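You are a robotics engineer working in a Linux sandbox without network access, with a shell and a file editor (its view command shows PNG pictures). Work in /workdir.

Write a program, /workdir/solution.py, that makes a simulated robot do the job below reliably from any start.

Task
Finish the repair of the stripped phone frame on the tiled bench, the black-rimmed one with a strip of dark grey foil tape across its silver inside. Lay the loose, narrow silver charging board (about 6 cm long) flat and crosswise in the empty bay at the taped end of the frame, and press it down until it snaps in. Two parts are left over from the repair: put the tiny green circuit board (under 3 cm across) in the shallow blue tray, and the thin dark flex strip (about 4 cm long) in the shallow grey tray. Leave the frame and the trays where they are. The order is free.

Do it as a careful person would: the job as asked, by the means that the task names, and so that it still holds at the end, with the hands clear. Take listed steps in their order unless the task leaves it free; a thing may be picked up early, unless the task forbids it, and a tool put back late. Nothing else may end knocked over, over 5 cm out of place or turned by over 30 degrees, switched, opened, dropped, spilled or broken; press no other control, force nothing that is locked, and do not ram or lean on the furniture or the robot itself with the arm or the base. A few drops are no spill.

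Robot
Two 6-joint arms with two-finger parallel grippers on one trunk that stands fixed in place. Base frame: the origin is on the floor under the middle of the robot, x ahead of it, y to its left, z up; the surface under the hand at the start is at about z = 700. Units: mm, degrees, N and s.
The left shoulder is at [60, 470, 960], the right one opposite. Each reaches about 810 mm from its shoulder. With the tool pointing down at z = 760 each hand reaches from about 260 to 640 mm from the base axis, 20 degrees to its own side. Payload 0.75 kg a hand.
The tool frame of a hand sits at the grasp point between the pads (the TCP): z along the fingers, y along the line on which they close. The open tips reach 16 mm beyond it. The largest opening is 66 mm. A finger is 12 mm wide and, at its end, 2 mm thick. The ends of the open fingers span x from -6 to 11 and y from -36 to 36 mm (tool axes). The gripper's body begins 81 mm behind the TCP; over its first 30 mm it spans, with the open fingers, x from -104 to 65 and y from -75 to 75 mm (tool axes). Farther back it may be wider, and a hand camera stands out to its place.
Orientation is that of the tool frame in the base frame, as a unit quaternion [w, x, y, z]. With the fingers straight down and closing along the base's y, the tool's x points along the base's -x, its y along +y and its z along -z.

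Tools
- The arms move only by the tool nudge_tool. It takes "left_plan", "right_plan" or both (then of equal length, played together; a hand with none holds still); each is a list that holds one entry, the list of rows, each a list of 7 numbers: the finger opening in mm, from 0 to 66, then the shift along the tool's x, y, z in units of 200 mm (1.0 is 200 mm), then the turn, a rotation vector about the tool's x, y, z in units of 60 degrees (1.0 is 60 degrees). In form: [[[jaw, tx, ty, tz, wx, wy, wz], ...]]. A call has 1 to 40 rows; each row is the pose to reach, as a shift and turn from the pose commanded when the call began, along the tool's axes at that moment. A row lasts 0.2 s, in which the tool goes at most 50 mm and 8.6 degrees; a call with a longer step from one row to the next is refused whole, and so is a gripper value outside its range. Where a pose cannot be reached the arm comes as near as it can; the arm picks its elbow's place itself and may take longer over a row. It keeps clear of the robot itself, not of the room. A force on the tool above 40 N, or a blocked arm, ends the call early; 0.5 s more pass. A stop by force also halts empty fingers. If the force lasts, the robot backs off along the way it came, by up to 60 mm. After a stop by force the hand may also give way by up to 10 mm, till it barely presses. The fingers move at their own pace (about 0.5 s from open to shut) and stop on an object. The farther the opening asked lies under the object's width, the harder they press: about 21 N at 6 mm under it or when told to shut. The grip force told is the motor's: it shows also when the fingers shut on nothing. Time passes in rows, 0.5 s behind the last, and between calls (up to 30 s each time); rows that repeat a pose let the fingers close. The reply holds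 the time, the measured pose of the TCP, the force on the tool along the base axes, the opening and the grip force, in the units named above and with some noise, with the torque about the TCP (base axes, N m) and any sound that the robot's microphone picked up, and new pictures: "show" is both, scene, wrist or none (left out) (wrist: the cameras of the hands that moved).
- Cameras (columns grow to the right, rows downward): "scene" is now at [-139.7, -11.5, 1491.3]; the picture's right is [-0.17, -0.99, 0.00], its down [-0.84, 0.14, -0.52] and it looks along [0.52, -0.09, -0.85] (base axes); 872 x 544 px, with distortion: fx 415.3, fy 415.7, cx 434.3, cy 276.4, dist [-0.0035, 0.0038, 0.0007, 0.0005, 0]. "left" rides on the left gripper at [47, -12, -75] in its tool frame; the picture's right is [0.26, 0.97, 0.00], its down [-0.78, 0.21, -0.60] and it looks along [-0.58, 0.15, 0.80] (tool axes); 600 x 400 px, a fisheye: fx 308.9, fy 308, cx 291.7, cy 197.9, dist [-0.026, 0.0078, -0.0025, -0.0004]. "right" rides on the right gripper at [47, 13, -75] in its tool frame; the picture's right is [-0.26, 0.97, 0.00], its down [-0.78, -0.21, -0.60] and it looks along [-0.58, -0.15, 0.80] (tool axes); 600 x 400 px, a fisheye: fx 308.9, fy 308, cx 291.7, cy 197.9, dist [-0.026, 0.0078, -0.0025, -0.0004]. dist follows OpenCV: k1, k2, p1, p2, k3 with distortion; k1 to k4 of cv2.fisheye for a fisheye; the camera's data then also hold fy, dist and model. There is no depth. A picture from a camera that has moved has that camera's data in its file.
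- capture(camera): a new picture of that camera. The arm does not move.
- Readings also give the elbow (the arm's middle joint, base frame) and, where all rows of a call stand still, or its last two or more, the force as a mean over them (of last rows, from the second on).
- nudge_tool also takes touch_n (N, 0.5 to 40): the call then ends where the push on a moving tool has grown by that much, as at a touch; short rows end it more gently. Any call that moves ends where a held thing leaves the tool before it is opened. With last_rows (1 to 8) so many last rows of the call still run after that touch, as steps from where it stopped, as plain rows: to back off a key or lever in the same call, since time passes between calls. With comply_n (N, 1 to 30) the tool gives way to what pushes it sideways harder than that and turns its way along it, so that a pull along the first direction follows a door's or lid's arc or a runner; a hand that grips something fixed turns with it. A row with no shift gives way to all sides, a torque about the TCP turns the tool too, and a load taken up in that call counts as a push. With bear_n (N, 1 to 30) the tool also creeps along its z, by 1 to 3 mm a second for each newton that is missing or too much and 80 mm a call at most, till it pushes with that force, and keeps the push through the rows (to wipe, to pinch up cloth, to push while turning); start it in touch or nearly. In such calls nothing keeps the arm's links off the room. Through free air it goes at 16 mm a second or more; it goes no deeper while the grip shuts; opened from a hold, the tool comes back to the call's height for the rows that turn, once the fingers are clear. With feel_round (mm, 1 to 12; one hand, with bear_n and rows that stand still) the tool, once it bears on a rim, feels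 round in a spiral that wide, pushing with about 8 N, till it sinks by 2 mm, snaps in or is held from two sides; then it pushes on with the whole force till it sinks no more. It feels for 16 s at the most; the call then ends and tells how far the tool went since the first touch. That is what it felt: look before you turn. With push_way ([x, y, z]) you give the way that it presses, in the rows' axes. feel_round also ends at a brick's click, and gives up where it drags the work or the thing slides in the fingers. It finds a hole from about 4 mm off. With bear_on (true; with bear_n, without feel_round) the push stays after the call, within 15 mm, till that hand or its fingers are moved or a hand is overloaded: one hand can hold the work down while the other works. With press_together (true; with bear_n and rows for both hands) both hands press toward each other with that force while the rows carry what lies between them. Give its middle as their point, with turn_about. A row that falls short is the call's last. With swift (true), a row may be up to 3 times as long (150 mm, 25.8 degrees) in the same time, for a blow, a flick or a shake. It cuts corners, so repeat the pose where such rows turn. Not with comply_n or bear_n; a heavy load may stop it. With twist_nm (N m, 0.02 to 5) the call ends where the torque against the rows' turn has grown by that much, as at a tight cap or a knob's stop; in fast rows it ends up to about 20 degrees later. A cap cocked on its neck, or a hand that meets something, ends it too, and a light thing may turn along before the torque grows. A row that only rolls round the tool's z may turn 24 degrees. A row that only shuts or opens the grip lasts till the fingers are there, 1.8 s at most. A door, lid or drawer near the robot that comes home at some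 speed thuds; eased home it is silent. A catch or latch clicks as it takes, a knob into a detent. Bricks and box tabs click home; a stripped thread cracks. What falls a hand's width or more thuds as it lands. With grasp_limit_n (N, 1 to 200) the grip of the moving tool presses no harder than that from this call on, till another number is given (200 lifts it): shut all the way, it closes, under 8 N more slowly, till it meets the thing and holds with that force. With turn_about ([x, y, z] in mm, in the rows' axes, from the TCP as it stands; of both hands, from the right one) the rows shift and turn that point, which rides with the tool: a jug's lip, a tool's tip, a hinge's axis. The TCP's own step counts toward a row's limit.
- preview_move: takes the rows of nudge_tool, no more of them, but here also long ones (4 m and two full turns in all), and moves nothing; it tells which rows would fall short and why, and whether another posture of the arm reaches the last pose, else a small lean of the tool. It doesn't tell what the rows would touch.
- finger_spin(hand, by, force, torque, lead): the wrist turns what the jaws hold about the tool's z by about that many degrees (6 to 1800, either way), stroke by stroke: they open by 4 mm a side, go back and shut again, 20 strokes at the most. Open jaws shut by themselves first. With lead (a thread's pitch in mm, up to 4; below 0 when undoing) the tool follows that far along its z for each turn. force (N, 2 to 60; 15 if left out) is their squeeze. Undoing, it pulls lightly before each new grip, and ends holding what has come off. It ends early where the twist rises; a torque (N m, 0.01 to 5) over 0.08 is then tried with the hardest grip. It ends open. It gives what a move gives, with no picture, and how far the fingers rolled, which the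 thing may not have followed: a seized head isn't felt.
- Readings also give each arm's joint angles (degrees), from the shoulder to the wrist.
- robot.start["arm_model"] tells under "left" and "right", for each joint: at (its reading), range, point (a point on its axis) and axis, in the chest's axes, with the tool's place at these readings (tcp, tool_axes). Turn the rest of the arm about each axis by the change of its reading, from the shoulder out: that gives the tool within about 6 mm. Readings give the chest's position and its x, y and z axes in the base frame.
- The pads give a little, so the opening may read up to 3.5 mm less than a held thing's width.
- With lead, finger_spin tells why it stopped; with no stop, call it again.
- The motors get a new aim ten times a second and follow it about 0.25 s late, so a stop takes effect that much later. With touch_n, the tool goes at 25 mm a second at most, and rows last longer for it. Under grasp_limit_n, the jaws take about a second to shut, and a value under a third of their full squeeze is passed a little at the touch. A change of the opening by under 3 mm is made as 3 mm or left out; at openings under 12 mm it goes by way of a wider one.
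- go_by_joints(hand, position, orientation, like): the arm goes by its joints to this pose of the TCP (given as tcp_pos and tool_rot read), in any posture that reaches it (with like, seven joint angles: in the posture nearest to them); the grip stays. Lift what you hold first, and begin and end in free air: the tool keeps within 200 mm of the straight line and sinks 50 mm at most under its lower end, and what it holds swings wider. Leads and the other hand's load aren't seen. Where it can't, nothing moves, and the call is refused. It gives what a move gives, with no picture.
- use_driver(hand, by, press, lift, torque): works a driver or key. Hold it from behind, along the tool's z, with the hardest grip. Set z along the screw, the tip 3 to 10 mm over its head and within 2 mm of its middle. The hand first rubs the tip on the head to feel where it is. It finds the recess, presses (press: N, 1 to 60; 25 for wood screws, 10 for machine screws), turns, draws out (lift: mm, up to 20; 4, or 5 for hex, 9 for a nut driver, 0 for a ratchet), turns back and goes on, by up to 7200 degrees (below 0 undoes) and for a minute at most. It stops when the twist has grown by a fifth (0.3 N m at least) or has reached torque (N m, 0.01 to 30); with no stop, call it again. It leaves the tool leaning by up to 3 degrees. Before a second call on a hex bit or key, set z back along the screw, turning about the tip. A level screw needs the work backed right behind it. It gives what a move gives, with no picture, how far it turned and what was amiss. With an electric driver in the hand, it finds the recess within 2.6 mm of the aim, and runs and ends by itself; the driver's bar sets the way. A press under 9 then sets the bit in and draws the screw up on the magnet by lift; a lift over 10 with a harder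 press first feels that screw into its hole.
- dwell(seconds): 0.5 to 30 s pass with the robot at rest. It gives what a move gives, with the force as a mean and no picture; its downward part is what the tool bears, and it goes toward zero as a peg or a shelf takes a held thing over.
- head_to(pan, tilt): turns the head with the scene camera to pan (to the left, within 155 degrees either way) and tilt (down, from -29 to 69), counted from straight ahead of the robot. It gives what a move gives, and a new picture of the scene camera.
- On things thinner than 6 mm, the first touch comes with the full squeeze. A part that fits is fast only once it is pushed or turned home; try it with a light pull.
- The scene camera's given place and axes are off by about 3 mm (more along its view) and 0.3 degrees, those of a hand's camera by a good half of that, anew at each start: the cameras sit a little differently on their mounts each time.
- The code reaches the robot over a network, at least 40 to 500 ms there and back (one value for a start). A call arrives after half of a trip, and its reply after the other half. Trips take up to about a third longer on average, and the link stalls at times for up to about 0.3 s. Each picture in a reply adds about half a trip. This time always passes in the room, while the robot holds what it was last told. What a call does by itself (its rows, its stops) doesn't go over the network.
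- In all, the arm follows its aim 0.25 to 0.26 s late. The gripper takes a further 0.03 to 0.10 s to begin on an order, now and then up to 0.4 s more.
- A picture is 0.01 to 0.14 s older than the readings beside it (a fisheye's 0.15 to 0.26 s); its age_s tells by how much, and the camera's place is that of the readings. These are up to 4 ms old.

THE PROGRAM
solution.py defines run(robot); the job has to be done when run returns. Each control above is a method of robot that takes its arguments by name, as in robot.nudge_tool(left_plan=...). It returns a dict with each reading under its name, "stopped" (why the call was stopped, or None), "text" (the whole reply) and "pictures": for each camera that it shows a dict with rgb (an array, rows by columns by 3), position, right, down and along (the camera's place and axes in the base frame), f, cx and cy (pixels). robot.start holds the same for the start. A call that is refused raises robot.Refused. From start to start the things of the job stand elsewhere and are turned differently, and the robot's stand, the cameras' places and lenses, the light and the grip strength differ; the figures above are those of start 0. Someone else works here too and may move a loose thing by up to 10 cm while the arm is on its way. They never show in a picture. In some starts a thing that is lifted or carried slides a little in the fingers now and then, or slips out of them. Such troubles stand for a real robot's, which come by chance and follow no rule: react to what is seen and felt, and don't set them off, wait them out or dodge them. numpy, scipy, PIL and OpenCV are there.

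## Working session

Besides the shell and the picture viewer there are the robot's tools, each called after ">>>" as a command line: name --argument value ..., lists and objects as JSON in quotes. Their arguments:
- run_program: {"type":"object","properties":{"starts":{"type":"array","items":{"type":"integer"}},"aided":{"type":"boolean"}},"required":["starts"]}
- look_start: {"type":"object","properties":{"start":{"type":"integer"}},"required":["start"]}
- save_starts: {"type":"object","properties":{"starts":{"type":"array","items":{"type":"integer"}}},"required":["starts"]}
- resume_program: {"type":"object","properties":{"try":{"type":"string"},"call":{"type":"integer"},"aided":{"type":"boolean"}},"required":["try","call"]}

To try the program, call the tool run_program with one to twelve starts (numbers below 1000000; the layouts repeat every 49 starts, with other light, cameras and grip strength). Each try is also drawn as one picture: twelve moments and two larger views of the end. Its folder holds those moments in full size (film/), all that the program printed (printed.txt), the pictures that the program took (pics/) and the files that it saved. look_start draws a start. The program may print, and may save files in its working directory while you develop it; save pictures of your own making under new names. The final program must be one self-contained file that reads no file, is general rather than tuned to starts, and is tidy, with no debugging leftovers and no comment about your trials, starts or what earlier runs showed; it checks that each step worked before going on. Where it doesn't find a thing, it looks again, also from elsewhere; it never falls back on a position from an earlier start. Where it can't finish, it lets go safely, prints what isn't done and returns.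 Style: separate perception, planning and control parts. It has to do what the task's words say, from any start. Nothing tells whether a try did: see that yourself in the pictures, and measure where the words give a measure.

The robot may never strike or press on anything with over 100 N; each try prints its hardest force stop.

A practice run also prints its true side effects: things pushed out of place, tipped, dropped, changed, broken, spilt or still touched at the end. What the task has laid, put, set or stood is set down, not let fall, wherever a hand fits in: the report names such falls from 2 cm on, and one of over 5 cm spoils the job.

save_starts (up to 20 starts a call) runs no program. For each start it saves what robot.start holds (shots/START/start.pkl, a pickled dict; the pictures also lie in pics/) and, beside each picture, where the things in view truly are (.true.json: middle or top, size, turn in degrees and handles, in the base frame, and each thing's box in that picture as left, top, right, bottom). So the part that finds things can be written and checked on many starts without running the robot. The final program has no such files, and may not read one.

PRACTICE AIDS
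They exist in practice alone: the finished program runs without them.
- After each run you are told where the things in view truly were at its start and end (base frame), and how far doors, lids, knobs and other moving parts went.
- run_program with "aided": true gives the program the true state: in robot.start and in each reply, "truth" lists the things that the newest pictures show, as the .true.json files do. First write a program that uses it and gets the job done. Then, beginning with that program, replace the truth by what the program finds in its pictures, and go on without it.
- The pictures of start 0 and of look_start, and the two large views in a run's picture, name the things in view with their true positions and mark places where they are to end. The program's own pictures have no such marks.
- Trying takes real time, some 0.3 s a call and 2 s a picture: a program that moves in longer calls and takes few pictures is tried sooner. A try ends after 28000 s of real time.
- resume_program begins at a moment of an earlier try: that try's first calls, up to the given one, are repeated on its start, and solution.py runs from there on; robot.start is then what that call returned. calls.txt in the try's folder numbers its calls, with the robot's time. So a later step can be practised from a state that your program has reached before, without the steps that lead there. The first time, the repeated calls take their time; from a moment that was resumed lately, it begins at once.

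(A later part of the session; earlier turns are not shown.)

```bash
cd /workdir; cat src/c_percept.py
```

```text
# ------------------------------------------------------------------ perception

NOISE = 0.03   # contrast that the bare bench shows
WORK_MIDDLE, WORK_RADIUS, WORK_X = np.array([420.0, 0.0]), 460.0, (190.0, 680.0)


@dataclass(frozen=True)
class Sign:
    """How a thing is told: the grid step and least likeness for a hand camera and for the head camera,
    the least share of its edges that must match, and how much less will do just where it was known to lie."""
    step: float
    likeness: float
    far_step: float
    far_likeness: float
    matched: float = 0.0
    credit: float = 0.0


SIGNS = {STRIP: Sign(1.0, 0.5, 2.0, 0.55, 0.65, 0.08), GREEN: Sign(1.0, 0.5, 2.0, 0.5, 0.65, 0.12),
         BOARD: Sign(1.0, 0.44, 2.0, 0.3, 0.68, 0.12), FRAME: Sign(2.0, 0.35, 3.0, 0.5, 0.55),
         BLUE_TRAY: Sign(4.0, 0.35, 5.0, 0.45), GREY_TRAY: Sign(4.0, 0.35, 5.0, 0.4)}
REACHES = (6, 4, 3, 2, 1.5, 1.5)   # pixels within which an edge is sought, round by round
TRAYS = (BLUE_TRAY, GREY_TRAY)
LARGE = (*TRAYS, FRAME)


class Picture:
    """One camera picture with its lens model and the camera's pose as the robot tells it."""

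    def __init__(self, data):
        self.rgb = np.asarray(data["rgb"])
        self.grey = cv2.GaussianBlur(self.rgb.astype(np.float32).mean(2), (0, 0), 0.7)
        self.eye = np.array(data["position"], float)
        axes = np.array([data["right"], data["down"], data["along"]], float).T
        self.axes = Rotation.from_matrix(axes).as_matrix()
        self.focal = np.array([data["f"], data.get("fy", data["f"])])
        self.centre = np.array([data["cx"], data["cy"]])
        self.dist = np.array(data["dist"], float)
        self.fisheye = data["model"] == "fisheye"
        self.hidden = np.zeros(self.grey.shape, np.uint8)
        if self.fisheye:
            rows, cols = np.indices(self.grey.shape)
            self.hidden[np.hypot(cols - self.centre[0], rows - self.centre[1]) > 0.985 * self.focal[0]] = 1

    def lens(self, points):
        """Pixels of points given in the camera's own frame."""
        x, y, z, k = points[..., 0], points[..., 1], points[..., 2], self.dist
        if self.fisheye:
            radius = np.maximum(np.hypot(x, y), 1e-9)
            angle = np.arctan2(radius, z)
            gain = angle * np.polyval([*k[3::-1], 1.0], angle ** 2) / radius
            u, v = x * gain, y * gain
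        else:
            x, y = x / np.maximum(z, 1.0), y / np.maximum(z, 1.0)
            square = x * x + y * y
            gain = np.polyval([k[4], k[1], k[0], 1.0], square)
            u = x * gain + 2 * k[2] * x * y + k[3] * (square + 2 * x * x)
            v = y * gain + 2 * k[3] * x * y + k[2] * (square + 2 * y * y)
        return np.stack([u, v], -1) * self.focal + self.centre

    def pixels(self, points):
        return self.lens((np.asarray(points, float) - self.eye) @ self.axes)

    def shows(self, pixels):
        return map_coordinates(self.hidden, pixels.T[::-1], order=0, cval=1) == 0

    def hide(self, corners):
        """Mask a convex body whose corners are given in the camera's own frame."""
        parts = np.linspace(0, 1, 8)[:, None, None, None]
        wires = (corners[:, None] * parts + corners[None] * (1 - parts)).reshape(-1, 3)
        hull = cv2.convexHull(np.clip(self.lens(wires), -3000, 3000).round().astype(np.int32))
        cv2.fillConvexPoly(self.hidden, hull, 1)
        cv2.polylines(self.hidden, [hull], True, 1, 5)

    def inside(self, edge):
        """The same picture with all that lies beyond the bench's front edge masked."""
        masked = copy(self)
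        masked.hidden = self.hidden.copy()
        for y in self.eye[1] + np.arange(-120, 120, 30):
            patch = np.array([(*corner, BENCH_Z) for corner in box(edge - 40, edge, y, y + 30)])
            masked.hide((patch - self.eye) @ self.axes)
        return masked

    def top_view(self, middle, half, step, z):
        """The level plane at height z seen from above: colours, what is visible, and the grid's offsets."""
        offsets = np.arange(-int(half / step), int(half / step) + 1) * step
        xs, ys = np.meshgrid(middle[0] + offsets, middle[1] + offsets)
        at = self.pixels(np.dstack([xs, ys, np.full_like(xs, z)])).astype(np.float32)
        spread = np.linalg.norm(at[len(at) // 2, len(at) // 2] - at[len(at) // 2, len(at) // 2 + 1])
        colours = cv2.remap(cv2.GaussianBlur(self.rgb, (0, 0), 0.35 * spread), at, None, cv2.INTER_LINEAR)
        hidden = cv2.remap(self.hidden, at, None, cv2.INTER_NEAREST, borderValue=1)
        return colours, cv2.dilate(hidden, np.ones((3, 3), np.uint8)) == 0, offsets

    def colours(self, points):
        """Colours at those of the points that are visible."""
        at = self.pixels(points)
        at = at[self.shows(at)].round().astype(int)
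        return self.rgb[at[:, 1], at[:, 0]].astype(float)


def find_steps(picture, pixels, normals, reach):
    """Along each normal, the offset and the height of the strongest step from dark to bright."""
    offsets = np.arange(-reach - 1, reach + 1.01, 0.5)
    at = pixels[:, None] + offsets[None, :, None] * normals[:, None]
    profile = map_coordinates(picture.grey, [at[..., 1], at[..., 0]], order=1, mode="nearest")
    slope, offsets = profile[:, 2:] - profile[:, :-2], offsets[1:-1]
    best = np.argmax((slope * np.exp(-0.35 * (offsets / reach) ** 2))[:, 1:-1], 1) + 1
    before, peak, after = (slope[np.arange(len(best)), best + k] for k in (-1, 0, 1))
    shift = 0.5 * (before - after) / np.minimum(before - 2 * peak + after, -1e-6)
    return offsets[best] + 0.5 * np.clip(shift, -1, 1), np.where((peak >= before) & (peak >= after), peak, 0.0)


@dataclass
class Fit:
    values: np.ndarray
    covariance: np.ndarray
    seen: float      # share of the shape's edge points that the picture shows
    matched: float   # share of those that lie on an edge of the picture


def fit_edges(picture, shape, pose, values, covariance, reaches):
    """Adjust values, with a Gaussian prior, until the shape's edges lie on those of the picture.

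    pose(values) gives the shape's rotation and origin in the camera's frame.
    """
    prior, values, stiffness = values.copy(), values.copy(), np.linalg.inv(covariance)

    def project(trial, points):
        rot, origin = pose(trial)
        return picture.lens(points @ rot.T + origin)

    for reach in reaches:
        rot, origin = pose(values)
        points, ways = shape.edges(-rot.T @ origin)
        pixels = project(values, points)
        along = project(values, points + 0.1 * ways) - pixels
        normals = along[:, ::-1] * [-1, 1] / np.linalg.norm(along, axis=1, keepdims=True)
        offsets, heights = find_steps(picture, pixels, normals, reach)
        seen = picture.shows(pixels)
        used = seen & (heights > 2.5)
        found = pixels + offsets[:, None] * normals
        slopes = np.array([((project(values + 1e-3 * unit, points) - pixels) * normals).sum(1) / 1e-3
                           for unit in np.eye(len(values))]).T
        scale = max(0.35, reach / 4)
        for _ in range(5):
            misses = ((project(values, points) - found) * normals).sum(1)
            weights = used / (1 + (misses / scale) ** 2) / (1.4 * scale) ** 2
            information = slopes.T @ (slopes * weights[:, None]) + stiffness
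            values -= np.linalg.solve(information, slopes.T @ (weights * misses) + stiffness @ (values - prior))
    matched = (used & (np.abs(misses) < 0.7)).sum() / max(seen.sum(), 1)
    return Fit(values, np.linalg.inv(information), seen.mean(), matched)


def contrasts(colours, visible, reach):
    """Brightness and two hues of each cell against its surroundings, which takes out shade and glare."""
    mix = np.array([[1 / 3, 1 / 3, 1 / 3], [1.2, 0.0, -1.2], [-1.0, 2.0, -1.0]], np.float32)
    weight = visible.astype(np.float32)[..., None]
    values = cv2.GaussianBlur(np.log(colours + 0.08) @ mix.T, (0, 0), 0.6) * weight
    around = cv2.GaussianBlur(values, (0, 0), reach) / (cv2.GaussianBlur(weight, (0, 0), reach)[..., None] + 1e-3)
    return (values - around) * weight


def candidates(picture, shape, middle, radius, step, count, z=BENCH_Z, ground=BENCH):
    """The places within radius of middle that look most like the shape, as (likeness, place), best first."""
    reach = max(0.12 * shape.radius / step, 2.0)
    half = int(shape.radius / step + 1.5 * reach) + 1
    yaws = np.linspace(0, shape.period, int(np.radians(shape.period) * shape.radius / (2 * step)) + 6, endpoint=False)
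    colours, visible, offsets = picture.top_view(middle, radius + (half + 1) * step, step, z + 0.4 * shape.height)
    field = contrasts(colours.astype(np.float32) / 130, visible, reach)
    energy, scores = (field ** 2).sum(2) + NOISE ** 2, []
    for yaw in yaws:
        drawing, cover = shape.drawing(yaw, step, half, ground)
        zone = (cv2.GaussianBlur(cover, (0, 0), reach) > 0.06).astype(np.float32)
        pattern = contrasts(drawing, np.ones(cover.shape, bool), reach) * zone[..., None]
        pattern /= np.linalg.norm(pattern)
        shown = cv2.matchTemplate(visible.astype(np.float32), (pattern ** 2).sum(2), cv2.TM_CCORR) if picture.fisheye else 1.0
        scores.append(cv2.matchTemplate(field, pattern, cv2.TM_CCORR)
                      / np.sqrt(cv2.matchTemplate(energy, zone, cv2.TM_CCORR) * np.maximum(shown, 0.55)))
    scores, found = np.array(scores), []
    near = max(2, int(0.4 * shape.radius / step))
    for _ in range(count):
        k, row, col = np.unravel_index(scores.argmax(), scores.shape)
        place = Place(shape, middle[0] + offsets[col + half], middle[1] + offsets[row + half], yaws[k], z)
        found.append((float(scores[k, row, col]), place))
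        alike = np.abs(wrap(yaws - yaws[k], shape.period)) < 100
        scores[alike, max(0, row - near):row + near + 1, max(0, col - near):col + near + 1] = 0
    return found


def edge_candidates(picture, shape, middle, radius, z, least):
    """The places within radius of middle at which a shape's edges meet those of the picture best, whatever the ground."""
    step, found = 0.5, []
    half = int(shape.radius / step) + 1
    colours, visible, offsets = picture.top_view(middle, radius + (half + 1) * step, step, z + shape.top.mean())
    grey = cv2.GaussianBlur(np.log(colours.mean(2, dtype=np.float32) + 10), (0, 0), 1.0)
    slopes = np.dstack(np.gradient(grey)[::-1]) * visible[..., None]
    slopes /= np.linalg.norm(slopes, axis=2, keepdims=True) + 0.04
    for yaw in range(0, 360, 2):
        rot, pattern = yawed(yaw)[:2, :2], np.zeros((2 * half + 1, 2 * half + 1, 2), np.float32)
        cols, rows = (shape.spots @ rot.T / step + half).round().astype(int).T
        np.add.at(pattern, (rows, cols), (shape.ways[:, ::-1] * [1, -1]) @ rot.T / len(rows))
        scores = cv2.matchTemplate(slopes, pattern, cv2.TM_CCORR)
        row, col = np.unravel_index(scores.argmax(), scores.shape)
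        found.append((scores[row, col], Place(shape, middle[0] + offsets[col + half], middle[1] + offsets[row + half], yaw, z)))
    found.sort(key=lambda option: -option[0])
    trace("edge likeness", [(round(float(a), 2), round(p.x), round(p.y), round(p.yaw)) for a, p in found[:4]])
    return [place for likeness, place in found[:5] if likeness > least]


def find_bench_edge(picture, y, low, high):
    """The bench's front edge between two values of x: where it crosses y and its slant in degrees, or None.

    Narrow strips of the top view vote for each sharp step in them, and the straight line with most votes wins.
    """
    step, middle = (picture.eye[2] - BENCH_Z) / 260, (low + high) / 2
    colours, visible, offsets = picture.top_view((middle, y), max(high - middle, 150 * step) + 12 * step, step, BENCH_Z)

    def strips(cells):
        return cells[:len(cells) // 8 * 8].reshape(-1, 8, *cells.shape[1:]).mean(1)

    seen = cv2.erode((strips(visible) == 1).astype(np.uint8), np.ones((1, 13), np.uint8)).astype(float)
    side = np.array([1.0, 1.0, 0.3, -0.2, -0.3, -0.27])
    sharp = (correlate1d(strips(np.log(colours + 12.0)), np.r_[-side[::-1], 0.0, side], axis=1) ** 2).sum(2)
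    slants = np.arange(-12, 12.01, 0.2)
    cols = np.arange(len(offsets)) + np.outer(np.tan(np.radians(slants)), strips(offsets) / step)[..., None]
    rows = np.broadcast_to(np.arange(len(seen))[:, None], cols.shape)
    votes, voters = (map_coordinates(cells, [rows, cols], order=1).sum(1) for cells in (seen * sharp / (sharp + 0.0225), seen))
    scores = votes / (voters + 3) * (np.abs(offsets) <= high - middle)
    k, col = np.unravel_index(scores.argmax(), scores.shape)
    # Where the bench's front face shows, its lower edge makes a second line a little farther out.
    inner = scores[max(0, k - 4):k + 5].max(0) * (offsets > offsets[col] + 2.5) * (offsets < offsets[col] + 12)
    crossing = middle + offsets[inner.argmax() if inner.max() > 0.8 * scores[k, col] else col]
    trace("edge", scores[k, col], middle + offsets[col], inner.max(), crossing, slants[k])
    return (crossing, slants[k]) if scores[k, col] > 0.5 else None


class HandEye:
    """A hand camera, and the running estimate of how far the hand truly lies from its readings.

    The error is a shift of the fingertips and a turn about them. Every thing that is seen lying
    on the level bench tells the tilt and the height of the hand, and so improves it.
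    """

    def __init__(self, side, start):
        picture = Picture(start["pictures"][side])
        tcp, rot = tool_reading(start, side)
        self.side = side
        self.given_eye, self.mount_axes = rot.T @ (picture.eye - tcp), rot.T @ picture.axes
        self.mount_eye, self.calibration = self.given_eye, 0.5
        self.calibrate(picture, start[side + "_finger_gap"])
        self.error = np.zeros(6)
        self.covariance = np.diag(np.square([1.0, 1.0, 5.0, 3.0, 3.0, 3.0]))
        self.last_tip, self.last_rot = tcp, rot

    def calibrate(self, picture, gap):
        """Find the camera's true place on the hand from the wide open fingertips; the best picture counts."""
        fit = fit_edges(picture, Fingers(gap), lambda values: (self.mount_axes.T, -self.mount_axes.T @ values),
                        self.given_eye, np.eye(3) * 16.0, (14, 9, 5, 3, 2, 2))
        if fit.matched > self.calibration:
            self.mount_eye, self.calibration = fit.values, fit.matched

    def true_pose(self, tip, rot, error=None):
        error = self.error if error is None else error
        return tip + error[:3], turn(error[3:]) @ rot

    def read_pose(self, tip, rot):
        return tip - self.error[:3], turn(self.error[3:]).T @ rot

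    def picture(self, reply):
        """The hand's picture in a reply, with the fingers masked."""
        picture, gap = Picture(reply["pictures"][self.side]), reply[self.side + "_finger_gap"]
        if gap > 60 and self.calibration < 0.8:
            self.calibrate(picture, gap)
        picture.read_rot = picture.axes @ self.mount_axes.T
        picture.read_tip = np.array(reply[self.side + "_tcp_pos"]) + picture.read_rot @ TIP
        for body in Fingers(gap).solids():
            picture.hide((body - self.mount_eye) @ self.mount_axes)
        way = np.linalg.norm(picture.read_tip - self.last_tip) / 100 + np.linalg.norm(turn_vector(picture.read_rot @ self.last_rot.T)) / 15
        self.last_tip, self.last_rot = picture.read_tip, picture.read_rot
        self.covariance = self.covariance + np.diag(
            np.square([0.05, 0.05, 0.5, 0.08, 0.08, 0.1]) + way * np.square([0.1, 0.1, 1.5, 0.6, 0.6, 0.3]))
        self.aim(picture)
        return picture

    def camera_pose(self, picture, error):
        tip, rot = self.true_pose(picture.read_tip, picture.read_rot, error)
        return tip + rot @ (self.mount_eye - TIP), rot @ self.mount_axes

    def aim(self, picture):
        picture.eye, picture.axes = self.camera_pose(picture, self.error)

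    def fit(self, picture, guess, reaches, slack=(8.0, 8.0, 6.0)):
        """Fit the hand's error and the place of a level thing together; nothing is kept yet."""
        def pose(values):
            eye, axes = self.camera_pose(picture, values[:6])
            return axes.T @ yawed(values[8]), axes.T @ ([values[6], values[7], guess.z] - eye)

        covariance = np.diag(np.square([0.0] * 6 + list(slack)))
        covariance[:6, :6] = self.covariance
        fit = fit_edges(picture, guess.shape, pose, np.r_[self.error, guess.x, guess.y, guess.yaw], covariance, reaches)
        return Place(guess.shape, *fit.values[6:], guess.z), fit

    def keep(self, picture, fit):
        self.error, self.covariance = fit.values[:6], fit.covariance[:6, :6]
        self.aim(picture)

    def correct(self, index, change, doubt):
        """Take in a measurement, with so much doubt, by which one of the error's values should change."""
        gain = self.covariance[index] / (self.covariance[index, index] + doubt ** 2)
        self.error = self.error + gain * change
        self.covariance = self.covariance - np.outer(gain, self.covariance[index])

    def bench_edge(self, picture, low, high):
        """The x of the bench's front edge, or None. The edge runs along y, and so tells the hand's heading."""
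        self.aim(picture)
        tip = self.true_pose(picture.read_tip, picture.read_rot)[0]
        line = find_bench_edge(picture, tip[1], low, high)
        if line is None:
            return None
        self.correct(5, line[1], 0.8)
        self.aim(picture)
        return tip[0] + (line[0] - tip[0]) * np.cos(np.radians(line[1]))

    def locate(self, picture, known, radius, free, ground=BENCH):
        """Where a thing lies now, given where it was last seen; None if the picture does not show it.

        free(place) tells whether it can lie there. It may have fallen on another side.
        """
        def merit(option):
            place, fit = option
            return fit.matched * min(fit.seen, 0.7) * (1.0 if place.shape is thing else 0.9)

        thing, fits = known.shape.thing, []
        sign = SIGNS[thing]
        for shape in LOOKS.get(thing, [thing]):
            found = candidates(picture, shape, known.origin, radius, sign.step, 4, known.z, ground)
            trace('likeness', shape.name, [(round(a, 2), round(p.x), round(p.y), round(p.yaw)) for a, p in found])
            found = [place for likeness, place in found if likeness > sign.likeness and free(place)]
            if not len(shape.spots):
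                return found[0] if found else None
            for start in ((), (9, 6), (12, 9)) if thing in (BOARD, FRAME) else ((),):
                fits += [self.fit(picture, guess, start + REACHES) for guess in found + [replace(known, shape=shape)]]
                place, fit = max(fits, key=merit)
                if fit.matched > 0.8:
                    break
            if thing is STRIP:   # its long sides also match when it is taken to lie farther along
                fits += [self.fit(picture, Place(shape, *place.point(shift)[:2], place.yaw + flip, place.z), REACHES)
                         for shift, flip in product((-5.0, 0.0, 5.0), (0.0, 180.0))]
                place, fit = max(fits, key=merit)
            trace("locate", LOOKS.get(thing, [thing]).index(place.shape), place, "seen", fit.seen, "matched", fit.matched, fit.values[2:5], np.sqrt(np.diag(fit.covariance))[2:5])
            if fit.matched > sign.matched + 0.12:
                break
        needed = sign.matched - sign.credit * (distance(place, known) < 5 and abs(wrap(place.yaw - known.yaw)) < 5)
        if fit.matched < needed or fit.seen < (0.3 if thing is FRAME else 0.4) or (thing is BOARD and not free(place)):
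            self.covariance = self.covariance + np.diag(np.square([0.0, 0.0, 1.5, 0.8, 0.8, 0.0]))
            return None
        self.keep(picture, fit)
        return place

    def track_board(self, picture, guesses, doubt):
        """Fit the charging board's pose near the likeliest of the guesses (rotation, origin), and mask it.

        Gives its rotation and origin, or None. Only its bright face is used, which shows on any ground.
        doubt tells how well its height and its tilt are known.
        """
        spread, best = np.diag(np.square([2.0, 2.0, 0.7 * doubt, 2.0 * doubt, 2.0 * doubt, 3.0])), None
        for rot, origin in guesses:
            def in_camera(values, rot=rot, origin=origin):
                return picture.axes.T @ rot @ turn(values[3:]), picture.axes.T @ (origin + rot @ values[:3] - picture.eye)

            fit = fit_edges(picture, BOARD_FACE, in_camera, np.zeros(6), spread, (4, 3, 2, 1.5, 1.5))
            if fit.seen > 0.3 and (best is None or fit.matched > best[0].matched + 0.05):
                best = fit, *in_camera(fit.values)
            if best and best[0].matched > 0.75:
                break
        trace("track", best and (best[0].values, best[0].seen, best[0].matched))
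        if best is None or best[0].matched < 0.5:
            return None
        _, facing, at = best
        picture.hide(BOARD.corners() @ facing.T + at)
        return picture.axes @ facing, picture.eye + picture.axes @ at

    def locate_on_frame(self, picture, middle, radius):
        """Where the charging board lies on the frame, within radius of middle; None if the picture does not show it."""
        least = 0.3 if radius < 30 else np.interp(picture.eye[2] - BENCH_Z, (140.0, 180.0), (0.48, 0.38))
        found = edge_candidates(picture, BOARD_FACE, middle, radius, BENCH_Z + 2.5, least)
        pose = self.track_board(picture, [(yawed(place.yaw), place.origin) for place in found], 2.5)
        return pose and Place(BOARD, *pose[1][:2], yaw_of(pose[0]), max(pose[1][2], BENCH_Z + 1))


def poses_near(rot, origin, slack):
    """A pose and its neighbours up to slack mm away in its own plane, the nearest first."""
    shifts = sorted(product(range(-slack, slack + 1, 2), repeat=2), key=np.linalg.norm)
    return [(rot, origin + rot @ [x, y, 0.0]) for x, y in shifts]


class BoardInHand:
    """The charging board's pose in the fingers, followed by sight as it may slide there."""

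    def __init__(self, place, tip, rot):
        self.rot, self.origin = rot.T @ yawed(place.yaw), rot.T @ (place.origin - tip)

    def pose(self, tip, rot):
        return rot @ self.rot, tip + rot @ self.origin

    def hand_pose(self, place, height):
        """The pose of the hand that holds the board level, so high over a place."""
        rot = yawed(place.yaw) @ self.rot.T
        return place.origin + height * UP - rot @ self.origin, rot

    def follow(self, eye, picture):
        """Take in a picture, and tell whether the board shows in it. Its height and tilt show less well and count half."""
        facing, at = self.pose(*eye.true_pose(picture.read_tip, picture.read_rot))
        seen = eye.track_board(picture, poses_near(facing, at, 4), 1.0)
        if seen:
            self.origin = self.origin + self.rot @ ((seen[1] - at) @ facing * [1.0, 1.0, 0.4])
            self.rot = self.rot @ turn(turn_vector(facing.T @ seen[0]) * [0.3, 0.4, 1.0])
        return seen is not None


def survey(picture):
    """The likely places of each thing in a picture of the head camera, best first."""
    likely = {}
    for shape in (*LARGE, GREEN, STRIP, BOARD):
        sign = SIGNS[shape]
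        found = candidates(picture, shape, WORK_MIDDLE, WORK_RADIUS, sign.far_step, 3 if shape in LARGE else 12)
        taken = [places[0] for other, places in likely.items() if places and other in LARGE]
        trace("survey", [(round(a, 2), round(p.x), round(p.y)) for a, p in found[:5]])
        likely[shape] = [place for likeness, place in found
                         if likeness > sign.far_likeness and WORK_X[0] < place.x < WORK_X[1]
                         and all(other.clearance(place.origin) > 0 for other in taken)
                         and (shape in LARGE or lies_free(picture, place))][:3]
    return likely


def lies_free(picture, place):
    """Whether the bright bench shows on most sides of a place."""
    around = np.array([place.origin + (place.shape.radius + 6) * heading(angle) for angle in range(0, 360, 15)])
    colours, _, _ = picture.top_view(WORK_MIDDLE, 200, 10.0, BENCH_Z)
    brightness = picture.colours(around).mean(1)
    return (brightness > 0.5 * np.percentile(colours.mean(2), 70)).sum() > 0.7 * len(around)


def find_cans(picture):
    """The places of upright red cans in a picture of the head camera."""
    votes = []
    for height in np.linspace(-10, 110, 8):
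        colours, visible, offsets = picture.top_view(WORK_MIDDLE, 620, 6.0, BENCH_Z + height)
        votes.append(visible & (colours[..., 0] > 1.8 * colours[..., 1:].max(2) + 5))
    score, cans = cv2.blur(np.mean(votes, 0), (7, 7)), []
    while score.max() > 0.35 and len(cans) < 3:
        row, col = np.unravel_index(score.argmax(), score.shape)
        cans.append(Place(CAN, WORK_MIDDLE[0] + offsets[col], WORK_MIDDLE[1] + offsets[row], 0.0))
        cv2.circle(score, (int(col), int(row)), 25, 0.0, -1)
    return cans


def tool_reading(reply, side):
    w, x, y, z = reply[side + "_tool_rot"]
    return np.array(reply[side + "_tcp_pos"], float), Rotation.from_quat([x, y, z, w]).as_matrix()
```

```bash
cd /workdir; cat src/d_kin.py src/e_plan.py
```

```text
# ------------------------------------------------------------------ planning

class Trouble(Exception):
    """A step did not work out."""


class Lost(Trouble):
    """A thing is not where it was."""

    def __init__(self, shape):
        super().__init__(f"the {shape.name} is not where it was")
        self.shape = shape


class Chain:
    """Kinematics of one arm, from its six moving joints to the fingertips."""

    MOVING = [0, 1, 3, 4, 5, 6]
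    WRIST = 200.0   # from the wrist to the fingertips

    def __init__(self, side, start):
        model = start["arm_model"][side]
        chest, frame = np.array(start["chest position"]), np.array(start["chest axes"]).T
        self.home = np.array(model["at"])[self.MOVING]
        self.limits = np.array(model["range"])[self.MOVING]
        self.points = np.array(model["point"])[self.MOVING] @ frame.T + chest
        axes = np.array(model["axis"])[self.MOVING] @ frame.T
        self.axes = axes / np.linalg.norm(axes, axis=1, keepdims=True)
        self.rot = Rotation.from_matrix(frame @ np.array(model["tool_axes"]).T).as_matrix()
        self.tip = frame @ model["tcp"] + chest + self.rot @ TIP
        self.shoulder = self.points[1]

    def links(self, joints):
        """Each joint's axis and a point on it, the fingertips' place and the tool's rotation."""
        rot, shift, axes, points = np.eye(3), np.zeros(3), [], []
        for axis, point, angle in zip(self.axes, self.points, joints - self.home):
            axes.append(rot @ axis)
            points.append(rot @ point + shift)
            step = turn(axis * angle)
            shift, rot = shift + rot @ (point - step @ point), rot @ step
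        return np.array(axes), np.array(points), rot @ self.tip + shift, rot @ self.rot

    def forward(self, joints):
        """The fingertips' place, the tool's rotation, and their slopes per degree of each joint."""
        axes, points, tip, rot = self.links(joints)
        return tip, rot, np.vstack([np.radians(np.cross(axes, tip - points)).T, axes.T])

    def softness(self, joints):
        """How far each joint sags from its aim under the arm's weight, and how far it lags by friction."""
        axes, points, tip, _ = self.links(joints)
        wrist, hand = (np.cross(end - points, -UP / 1000) for end in (points[4], tip))
        wrist, hand = (axes * wrist).sum(1), (axes * hand).sum(1)
        sag = wrist * [0, 1.33, 1.25, 0, 0, 0] + hand * [0, 1.8, 0, 2.5, 0.9, 0]
        return sag, np.abs(wrist) * [0, 1.46, 0.47, 0, 0, 0] + [0.12, 0.45, 0.28, 0.10, 0.11, 0.15]

    def step(self, joints, miss, moving):
        """The change of the moving joints that best makes up a small miss of the pose."""
        slopes = self.forward(joints)[2] * np.isin(range(6), moving)
        weighted = slopes.T * [1.0, 1.0, 1.0, 0.4, 0.4, 0.7]
        return np.linalg.solve(weighted @ slopes + 0.2 * np.eye(6), weighted @ miss)

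    def inverse(self, tip, rot, seed):
        """The joint angles next to seed that reach the pose, or None."""
        joints = np.array(seed, float)
        for _ in range(40):
            at, facing, slopes = self.forward(joints)
            miss = np.r_[tip - at, turn_vector(rot @ facing.T)]
            if np.abs(miss).max() < 2e-3:
                return joints
            step = np.linalg.solve(slopes.T @ slopes + 1e-3 * np.eye(6), slopes.T @ miss)
            joints += step * min(1.0, 15 / np.abs(step).max())
        return None

    def posture(self, tip, rot):
        """The elbow-up joint angles for a pose with the fingers roughly down, or None."""
        at, facing, _ = self.forward(self.home)
        bearing = [np.degrees(np.arctan2(*(point - self.shoulder)[1::-1])) for point in (at, tip)]
        seed = np.array([self.home[0] + self.axes[0, 2] * wrap(bearing[1] - bearing[0]), 40, 90, 0, 50, 0])
        facing = self.forward(seed)[1]
        seed[5] = np.sign(self.axes[5] @ self.rot[:, 2]) * np.degrees(
            np.arctan2(rot[:, 0] @ facing[:, 1], rot[:, 0] @ facing[:, 0]))
        joints = self.inverse(tip, rot, seed)
        if joints is not None:
            joints[5] = wrap(joints[5])
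        return joints

    def straight(self, joints, tip, rot, pace=16.0):
        """Joint angles along the fingertips' straight way to a pose, the given ones first."""
        goal = self.posture(tip, rot)
        if goal is None:
            raise Trouble("a pose is out of the arm's reach")
        start, facing, _ = self.forward(joints)
        count = int(max(np.linalg.norm(tip - start) / pace, np.abs(goal - joints)[3:].max() / 5.0,
                        np.linalg.norm(turn_vector(rot @ facing.T)) / 5.0)) + 1
        way = [joints]
        for part in np.arange(1, count + 1) / count:
            blend = joints + part * (goal - joints)
            exact = self.inverse(start + part * (tip - start), self.forward(blend)[1], blend)
            way.append(blend if exact is None else exact)
        return np.array(way)

    def rows(self, joints, others):
        """How many rows it takes from one set of joint angles to another."""
        (tip, rot, _), (to_tip, to_rot, _) = self.forward(joints), self.forward(others)
        return 1 + int(max(np.linalg.norm(to_tip - tip) / 40, np.linalg.norm(turn_vector(to_rot @ rot.T)) / 7.5))

    def stretch(self, tip, rot):
        """The distance from the shoulder to the wrist."""
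        return np.linalg.norm(tip - self.WRIST * rot[:, 2] - self.shoulder)

    def spare(self, tip, rot):
        """How many degrees the joint nearest to a limit has left in a pose; negative out of reach."""
        joints = self.posture(tip, rot)
        return -1.0 if joints is None else min((joints - self.limits[:, 0]).min(), (self.limits[:, 1] - joints).min())


@dataclass(frozen=True)
class Grip:
    """A way to pinch a thing, in its own frame: where the fingers stand, the hand's heading,
    the width and the height of what lies between them, and by how much they open wider than that."""
    x: float
    y: float
    z: float
    yaw: float
    width: float
    depth: float
    cost: float = 0.0
    flip_cost: float = 0.0
    play: float = 9.0


@dataclass(frozen=True)
class Cage:
    """A loose grip that turns a thin part on the bench: the fingers' gap, and the degrees by which the part lags."""
    grip: Grip
    gap: float
    lag: float

    def mirrored(self):
        return Cage(replace(self.grip, y=-self.grip.y, yaw=-self.grip.yaw), self.gap, self.lag)


@dataclass(frozen=True)
class Overhang:
    """How a thin part lies to be taken over the bench's edge, with its own x pointing out.

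    Its origin stays inside the edge by inside, give or take slack, and its heading, which repeats after period,
    is off by skew at most. The fingers pass the edge at margin. The cages turn it to the left and to the right.
    """
    inside: float
    slack: float
    period: float
    skew: float
    margin: float
    left: Cage
    right: Cage

    def mirrored(self):
        return replace(self, left=self.right.mirrored(), right=self.left.mirrored())


GRIPS = {STRIP: [Grip(0.0, 0.0, 0.0, -0.5, 5.8, 1.3)],
         STRIP_BACK: [Grip(0.0, 0.0, 0.0, 0.5, 5.8, 1.3)],
         STRIP_ON_EDGE: [Grip(0.0, 0.0, 1.5, 0.0, 0.8, 4.0)],
         GREEN: [Grip(5.1, -1.3, 0.0, 0.0, 22.6, 1.2), Grip(-1.1, -1.5, 0.0, 90.0, 26.9, 1.2, 0.5)],
         GREEN_BACK: [Grip(5.1, 1.3, 0.0, 0.0, 22.6, 1.2), Grip(-1.1, 1.5, 0.0, 90.0, 26.9, 1.2, 0.5)],
         BOARD: [Grip(0.0, 4.0, 1.3, 90.0, 8.2, 2.7, flip_cost=20.0, play=6.5),   # flipped, the fingers hide the frame
                 Grip(0.0, 4.0, 1.3, 0.0, 7.0, 2.7, 10.0, play=6.5)]}
STRIP_CAGE = Cage(GRIPS[STRIP][0], 10.5, 18.5)
OVERHANGS = {STRIP: Overhang(9.0, 2.5, 180.0, 10.0, 1.5, STRIP_CAGE, STRIP_CAGE),
             GREEN: Overhang(5.2, 1.5, 360.0, 8.0, 0.8, Cage(Grip(3.5, -1.3, 0.0, 0.0, 22.6, 1.2), 25.5, 13.0),
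                             Cage(Grip(-1.1, -4.0, 0.0, 90.0, 26.9, 1.2), 28.8, 15.0))}
OVERHANGS.update({STRIP_BACK: OVERHANGS[STRIP].mirrored(), GREEN_BACK: OVERHANGS[GREEN].mirrored()})
BOARD_ENDS = [[Grip(24.5 * end, 0.0, 1.25, 90.0, 0.0, 2.0, flip_cost=6.0), Grip(22.5 * end, 0.0, 1.25, 0.0, 0.0, 2.7, 2.0)]
              for end in (-1, 1)]
BAY = (-62.5, -0.1, 1.5)   # the middle of the bay's floor, in the frame's own axes
BITE = 3.0                 # how far under the bench's top the fingers reach beside its edge
FINGER_TAPER = 19.0        # degrees by which a finger's narrow side slants
TRAY_FLOOR = 2.0
MAX_STRETCH = 588.0
RELAY_COST = 5.0           # of laying a part down on the way and taking it afresh
STAND_PLACE = Place(STAND, 0.0, 0.0, 0.0)


@dataclass(frozen=True)
class Hold:
    """Which arm takes a thing by which grip, how the hand is turned to it and how far it leans."""
    side: str
    grip: Grip
    flip: float
    lean: float

    @property
    def jaw(self):
        return self.grip.width + self.grip.play

    def pose(self, place):
        """The fingertips' place and the tool's rotation when the thing lies at place."""
        grip, yaw, lean = self.grip, place.yaw + self.grip.yaw + self.flip, np.radians(self.lean)
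        ahead = np.sign(lean) * max(0.0, TIP_HALF * np.cos(lean) - grip.depth / max(2 * np.tan(abs(lean)), 1e-3))
        return place.point(grip.x, grip.y, grip.z + tip_drop(self.lean)) + ahead * heading(yaw), hand_rotation(yaw, self.lean)


@dataclass(frozen=True)
class Shove:
    """One move of a thin part on the bench: turned by sweep between fingers gap apart, or dragged under shut ones."""
    hold: Hold
    goal: Place
    gap: float = 0.0
    sweep: float = 0.0


def hand_points(jaw):
    """Points on the outside of the hand, in the tool's axes from the fingertips; the last three are its camera's."""
    fingers = [(x, side * (jaw / 2 + out), -back) for side in (1, -1)
               for back, half, thick in ((0, 5, 2), (8, 7, 6), (16, 9, 10), (24, 12, 13), (50, 22, 23), (80, 34, 33))
               for x in (-half, half) for out in (0, thick)]
    body = [(x, y, -97) for x in (-32, 25) for y in (-75, -25, 25, 75)]
    body += [(x, y, -100) for x in (-110, -70) for y in (-40, 0, 40)] + [(63, y, -90) for y in (-30, 0, 30)]
    return np.array(fingers + body, float)


class World:
    """Where things were last seen, and the room that they leave."""

    def __init__(self):
        self.places, self.cans = {}, []
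        self.edge = None   # the x of the bench's front edge

    def note(self, place):
        self.places[place.shape.thing] = place

    def is_free(self, place):
        """Whether a thing can lie at a place: a small one not on the frame, nor on a tray's wall."""
        for other in map(self.places.get, LARGE):
            if other and place.shape not in LARGE:
                clearance = other.clearance(place.origin)
                if clearance < 2 and (other.shape is FRAME or place.z == BENCH_Z or clearance > -8):
                    return False
        return True

    def on_frame(self, place):
        """Whether any corner of a thing lies over the frame."""
        corners = place.shape.corners() @ yawed(place.yaw).T + place.origin
        return FRAME in self.places and self.places[FRAME].clearance(np.vstack([corners, place.origin])).min() < 0

    def others(self, *ignore):
        return [place for place in (*self.places.values(), *self.cans) if place.shape.thing not in ignore]

    def room(self, points, ignore=()):
        """The least distance from points to anything but the bench."""
        gaps = []
        for place in (STAND_PLACE, *self.others()):
            if place.shape.thing not in ignore:
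                level = place.clearance(points)
                if place.shape in TRAYS:
                    level = np.abs(level + 6) - 6
                gaps.append(np.maximum(level, points[:, 2] - place.z - place.shape.height))
        return float(np.min(gaps, initial=1000.0))

    def strain(self, chain, hold, place, ignore):
        """What speaks against a hold at a place: a stretched arm and little room; infinite if it cannot be."""
        tip, rot = hold.pose(place)
        stretch = max(chain.stretch(tip + lift * UP, rot) for lift in (0, 40))
        if stretch > MAX_STRETCH:
            return np.inf
        room = self.room(tip + hand_points(hold.jaw + 6) @ rot.T, ignore)
        return np.inf if room < -2 else (max(0, stretch - 535) / 22) ** 2 + (max(0, 15 - room) / 5) ** 2

    def slides_free(self, start, end):
        """Whether a part can slide straight from one place to another without nearing anything."""
        way = np.linspace(start.origin, end.origin, 2 + int(distance(start, end) / 12))
        points = way[:, None] + start.shape.corners()[::2] @ yawed(start.yaw).T
        gaps = [other.clearance(points).min(1) for other in self.others(start.shape.thing)]
        return all(gap.min() >= min(10.0, gap[0] - 0.5) for gap in gaps)

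    def elbow_room(self, place):
        """How far a part could turn freely at a place, in mm beyond its own radius."""
        gaps = [other.clearance(place.origin) for other in self.others(place.shape.thing)]
        return min(gaps + [place.x - self.edge]) - place.shape.radius


def cheapest_first(options):
    """Those of the options (cost, ...) that are possible at all, sorted by cost."""
    return sorted((option for option in options if option[0] < np.inf), key=lambda option: option[0])


def plan_holds(world, chains, place, grips, ignore):
    """Every hold that the arms can take on a thing at place, as (cost, hold), the cheapest first."""
    options = []
    for side, grip, flip, lean in product(chains, grips, (0.0, 180.0), range(-40, 41, 5)):
        hold = Hold(side, grip, flip, lean)
        cost = grip.cost + grip.flip_cost * flip / 180 + (lean / 12) ** 2 + world.strain(chains[side], hold, place, ignore)
        if cost < np.inf and (spare := chains[side].spare(*hold.pose(place))) > 6:
            options.append((cost + 20 / spare, hold))
    return cheapest_first(options)


def plan_transfer(world, chains, place, goals, ignore):
    """The best way to take a thing from place to one of the goals (cost, place), as (cost, hold, goal)."""
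    best, ignore = (np.inf, None, None), (place.shape.thing, *ignore)
    for cost, hold in plan_holds(world, chains, place, GRIPS[place.shape], ignore):
        if cost < best[0]:
            more, goal = plan_goal(world, chains[hold.side], hold, place, goals, ignore)
            best = min(best, (cost + more, hold, goal), key=lambda option: option[0])
    return best


def plan_goal(world, chain, hold, place, goals, ignore):
    """The cheapest of the goals for a thing that is held so and comes from place, as (cost, goal)."""
    options = [(cost + world.strain(chain, hold, goal, ignore) + abs(wrap(goal.yaw - place.yaw)) / 180, goal) for cost, goal in goals]
    for cost, goal in cheapest_first(options):
        if (spare := chain.spare(*hold.pose(goal))) > 6:
            return cost + 20 / spare, goal
    return np.inf, None


def tray_goals(part, tray):
    """Places for a part well inside a tray; the middle costs least."""
    return [(np.hypot(x / 50, y / 25) ** 2, Place(part, *tray.point(x, y)[:2], yaw, tray.z + TRAY_FLOOR))
            for x, y, yaw in product((-40, 0, 40), (-15, 0, 15), range(0, 360, 30))]


def relay_goals(world, chains, part, goals, ignore):
    """Free places amid the bench from which a part can be taken on to the cheapest of the goals."""
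    holds = plan_holds(world, chains, cheapest_first(goals)[0][1], GRIPS[part], (part, *ignore))[:6]
    relays = []
    for x, y in product(world.edge + np.array([70, 110, 150, 190]), range(-200, 201, 40)):
        if world.elbow_room(Place(part, x, y, 0.0)) > 20:
            for place in (Place(part, x, y, yaw) for yaw in range(0, 360, 30)):
                relays += [(cost + world.strain(chains[hold.side], hold, place, (part,)), place, hold) for cost, hold in holds]
    return [(cost, place) for cost, place, hold in cheapest_first(relays)[:200] if chains[hold.side].spare(*hold.pose(place)) > 20]


def bay_place(frame):
    """Where the charging board belongs: crosswise in the bay, its socket toward the frame's end."""
    x, y, z = frame.point(*BAY)
    return Place(BOARD, x, y, frame.yaw + 90.0, z)


def plan_press(world, chains, board, grips, miss):
    """The hold for pressing one end of the charging board, and the same hold on the bare bench next to it.

    miss(side, tip, rot) tells how far that hand is from a pose now.
    """
    options = []
    for cost, hold in plan_holds(world, chains, board, grips, (BOARD, FRAME)):
        way = miss(hold.side, *hold.pose(board))
        for x, y in ((np.sign(hold.grip.x) * 49.0, 0.0), (hold.grip.x, 26.0), (0.0, 26.0)):
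            beside = replace(hold, grip=replace(hold.grip, x=x, y=y, z=BENCH_Z - board.z))
            options.append((cost + np.linalg.norm(way[:3]) / 50 + np.linalg.norm(way[3:]) / 10 + np.hypot(x - hold.grip.x, y) / 30
                            + world.strain(chains[hold.side], beside, board, (BOARD, FRAME)), hold, beside))
    if not cheapest_first(options):
        raise Trouble("neither hand reaches the end of the charging board")
    return cheapest_first(options)[0][1:]


def plan_travel(world, chain, joints, tip, rot, height, points, ignore):
    """The corners of a way to a pose, crossing at the lowest height from height on that leaves room for points."""
    start, facing, _ = chain.forward(joints)
    for level in BENCH_Z + np.array([rise for rise in (14, 22, 35, 50, 70, 100, 145, 200) if rise >= height]):
        corners = [(np.r_[start[:2], max(start[2], level)], facing), (np.r_[tip[:2], max(tip[2], level)], rot)]
        begin = chain.posture(*corners[0])
        poses = map(chain.forward, chain.straight(joints if begin is None else begin, *corners[1]))
        if all(world.room(at + points @ turned.T, ignore) > 8 for at, turned, _ in poses):
            break
    return corners + [(tip, rot)]


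def plan_view(world, chain, spot, heights):
    """A pose from which the hand's camera shows the bench around spot."""
    yaw = np.degrees(np.arctan2(*(spot - chain.shoulder)[1::-1]))
    for back, height in product((0.45, 0.9, 1.35, 1.8, 0.0, -0.45), heights):
        tip, rot = np.r_[spot[:2], BENCH_Z + height] - back * min(height, 90) * heading(yaw), hand_rotation(yaw)
        if chain.stretch(tip, rot) < 560 and world.room(tip + hand_points(66.0) @ rot.T) > 8 and chain.spare(tip, rot) > 6:
            return tip, rot
    return np.array([380.0, np.clip(spot[1], -260, 260), BENCH_Z + 200]), hand_rotation(0)


class EdgePlanner:
    """Plans, one step at a time, how a thin part is turned, slid over the bench's edge and taken there.

    Such a part shoots out of fingers that pinch it on the bench. Beside the edge they reach under it.
    """

    def __init__(self, world, chains, side, tray):
        self.world, self.chains, self.side, self.tray = world, chains, side, tray
        self.lean = -12.0

    def choose_lean(self, read_pose):
        """Take the least lean that keeps the hand off the robot's stand, both truly and by its readings."""
        place, body = Place(STRIP, self.world.edge, 0.0, 180.0), hand_points(0.0)[-3:]
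        for self.lean in np.arange(-12.0, -39.5, -1.0):
            pose = self.bite(place).pose(place)
            if all(STAND_PLACE.clearance(tip + body @ rot.T).min() > 0 for tip, rot in (pose, read_pose(*pose))):
                break

    @property
    def waiting_x(self):
        """Where a part waits while the hand looks at it and at the edge together."""
        return self.world.edge + 30.0 - self.lean / 2

    def is_near(self, place):
        return place.x < self.waiting_x + 15

    def view(self, place):
        """The pose from which the hand's camera shows the edge and a part near it."""
        x = self.world.edge + np.clip(place.x - self.world.edge, 12.0, 22.0)
        return np.array([x, place.y, BENCH_Z + 16]), hand_rotation(0.0, self.lean)

    def fingertip(self, place, side, yaw, lean):
        """The hold in which shut fingertips, heading yaw, bear on a part a little inward of its middle."""
        return Hold(side, Grip(3.5 * heading(place.yaw)[0], 0.0, place.shape.height, -place.yaw, 0.0, 0.0), yaw, lean)

    def bite(self, place):
        """The hold on a part that juts over the edge."""
        grip, edge = GRIPS[place.shape][0], self.world.edge
        middle = place.point(0.0, grip.y)
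        x = edge - BITE * np.tan(np.radians(FINGER_TAPER - self.lean)) - OVERHANGS[place.shape].margin
        y = middle[1] + (edge - 3.0 - middle[0]) * np.tan(np.radians(place.yaw + grip.yaw))
        return Hold(self.side, Grip(*place.local([x, y, BENCH_Z - BITE]), -place.yaw, grip.width, 0.0), 0.0, self.lean)

    def stations(self, place):
        """The places at which a part can wait to be slid over the edge, with their costs."""
        chain, part, options = self.chains[self.side], place.shape.thing, []
        tray = self.world.places[self.tray]
        for y in place.y + np.arange(-300, 301, 10):
            station, brink = (Place(place.shape, x, y, 180.0) for x in (self.waiting_x, self.world.edge + 5))
            way = np.linspace(station.origin, tray.origin, 20)
            crossed = min([other.clearance(way).min() for other in self.world.others(part, self.tray)] + [30.0])
            cost = ((30 - crossed) / 30) ** 2 + distance(station, tray) / 300 + (max(0.0, abs(y) - 270) / 30) ** 2
            cost += sum(self.world.strain(chain, self.bite(brink), at, (part, STAND)) for at in (station, brink))
            if abs(y) < 330 and self.world.elbow_room(station) > 8:
                options.append((cost, replace(station, yaw=place.yaw)))
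        return cheapest_first(options)

    def reachable(self, options):
        """The shove of the cheapest of the options (cost, shove, places) that keeps the joints off their limits, or None."""
        for _, shove, places in cheapest_first(options):
            if all(self.chains[shove.hold.side].spare(*shove.hold.pose(place)) > 8 for place in places):
                return shove
        return None

    def effort(self, hold, places):
        strains = (self.world.strain(self.chains[hold.side], hold, place, (place.shape.thing,)) for place in places)
        return max(strains) + 3.0 * (hold.side != self.side)

    def turning(self, place, angle):
        """How to turn a part between loose fingers, by as much of angle as one stroke allows; None if not here."""
        if self.world.elbow_room(place) < 12:
            return None
        cage, options = OVERHANGS[place.shape].left if angle > 0 else OVERHANGS[place.shape].right, []
        for side, flip, stroke in product(self.chains, (0.0, 180.0), {np.clip(angle, -most, most) for most in (180.0, 90.0, 45.0)}):
            hold, sweep = Hold(side, cage.grip, flip, 0.0), stroke + np.sign(angle) * cage.lag
            tip, rot = hold.pose(place)
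            pivot = tip - rot @ TIP
            *places, goal = (Place(place.shape, *(pivot + yawed(part) @ (place.origin - pivot))[:2], place.yaw + part)
                             for part in [*np.linspace(0.0, sweep, 2 + int(abs(sweep) / 10)), stroke])
            options.append((self.effort(hold, places) + abs(angle - stroke) / 10, Shove(hold, goal, cage.gap, sweep), places))
        return self.reachable(option for option in options if option[0] < 20)

    def dragging(self, place, goals):
        """How to drag a part to the best of the goals (cost, place), or to a corner on the way there."""
        def ways(start, ends):
            return cheapest_first((cost + distance(start, end) / 150, end) for cost, end in ends if self.world.slides_free(start, end))

        ends = ways(place, goals)
        if not ends:
            corners = [replace(place, x=place.x + x, y=place.y + y) for x, y in product(range(-160, 161, 32), repeat=2)]
            onward = [(ways(corner, goals[:12]), corner) for corner in corners if self.world.elbow_room(corner) > 8]
            ends = ways(place, [(rest[0][0] if rest else 10 + corner.x / 50, corner) for rest, corner in onward])
        for _, end in ends[:6]:
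            places = [Place(place.shape, *at[:2], place.yaw) for at in np.linspace(place.origin, end.origin, 5)]
            holds = [self.fingertip(place, *how) for how in product(self.chains, range(-180, 180, 30), (-12, -24, -33, 12, 24, 33))]
            step = self.reachable((self.effort(hold, places) + abs(hold.flip) / 60 + (hold.lean / 16) ** 2 + (hold.lean > 0),
                                   Shove(hold, end), places) for hold in holds)
            if step:
                return step
        raise Trouble(f"the {place.shape.name} cannot be slid clear")

    def turning_spots(self, place, angle):
        """Some places near a part at which it can be turned, with their costs."""
        spots = [replace(place, x=x, y=y) for x, y in product(max(305.0, self.world.edge + 55) + np.array([0, 30, 60]), range(-320, 321, 30))]
        spots = cheapest_first((distance(place, spot) / 150 + max(0.0, 50 - self.world.elbow_room(spot)) / 20, spot)
                               for spot in spots if distance(place, spot) > 12 and self.world.elbow_room(spot) > 20)
        return [(cost, spot) for cost, spot in spots[:12] if self.turning(spot, angle)]

    def next_step(self, place, fussy):
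        """The next shove, or None once the part is ready to be taken.

        While fussy, a part that can be turned where it lies is set squarer than it has to be.
        """
        overhang = OVERHANGS[place.shape]
        skew = wrap(180.0 - place.yaw, overhang.period)
        if abs(skew) > overhang.skew * (0.5 if fussy and not self.is_near(place) else 1.0):
            step = self.turning(place, skew)
            if step or abs(skew) > overhang.skew:
                return step or self.dragging(place, self.turning_spots(place, skew))
        stations = self.stations(place)
        if not stations:
            raise Trouble("there is no room at the bench's edge")
        if not (self.is_near(place) and any(abs(station.y - place.y) < 1 for cost, station in stations if cost < stations[0][0] + 3)):
            return self.dragging(place, stations)
        excess = place.x - self.world.edge - overhang.inside
        if abs(excess) < overhang.slack:
            return None
        return Shove(self.fingertip(place, self.side, 0.0, self.lean), replace(place, x=place.x - excess + 8.0 * (excess > 15)))


def plan_side(chains, tray):
    """The arm that is nearer to a tray."""
    return min(chains, key=lambda side: np.linalg.norm(chains[side].shoulder - tray.origin))
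```

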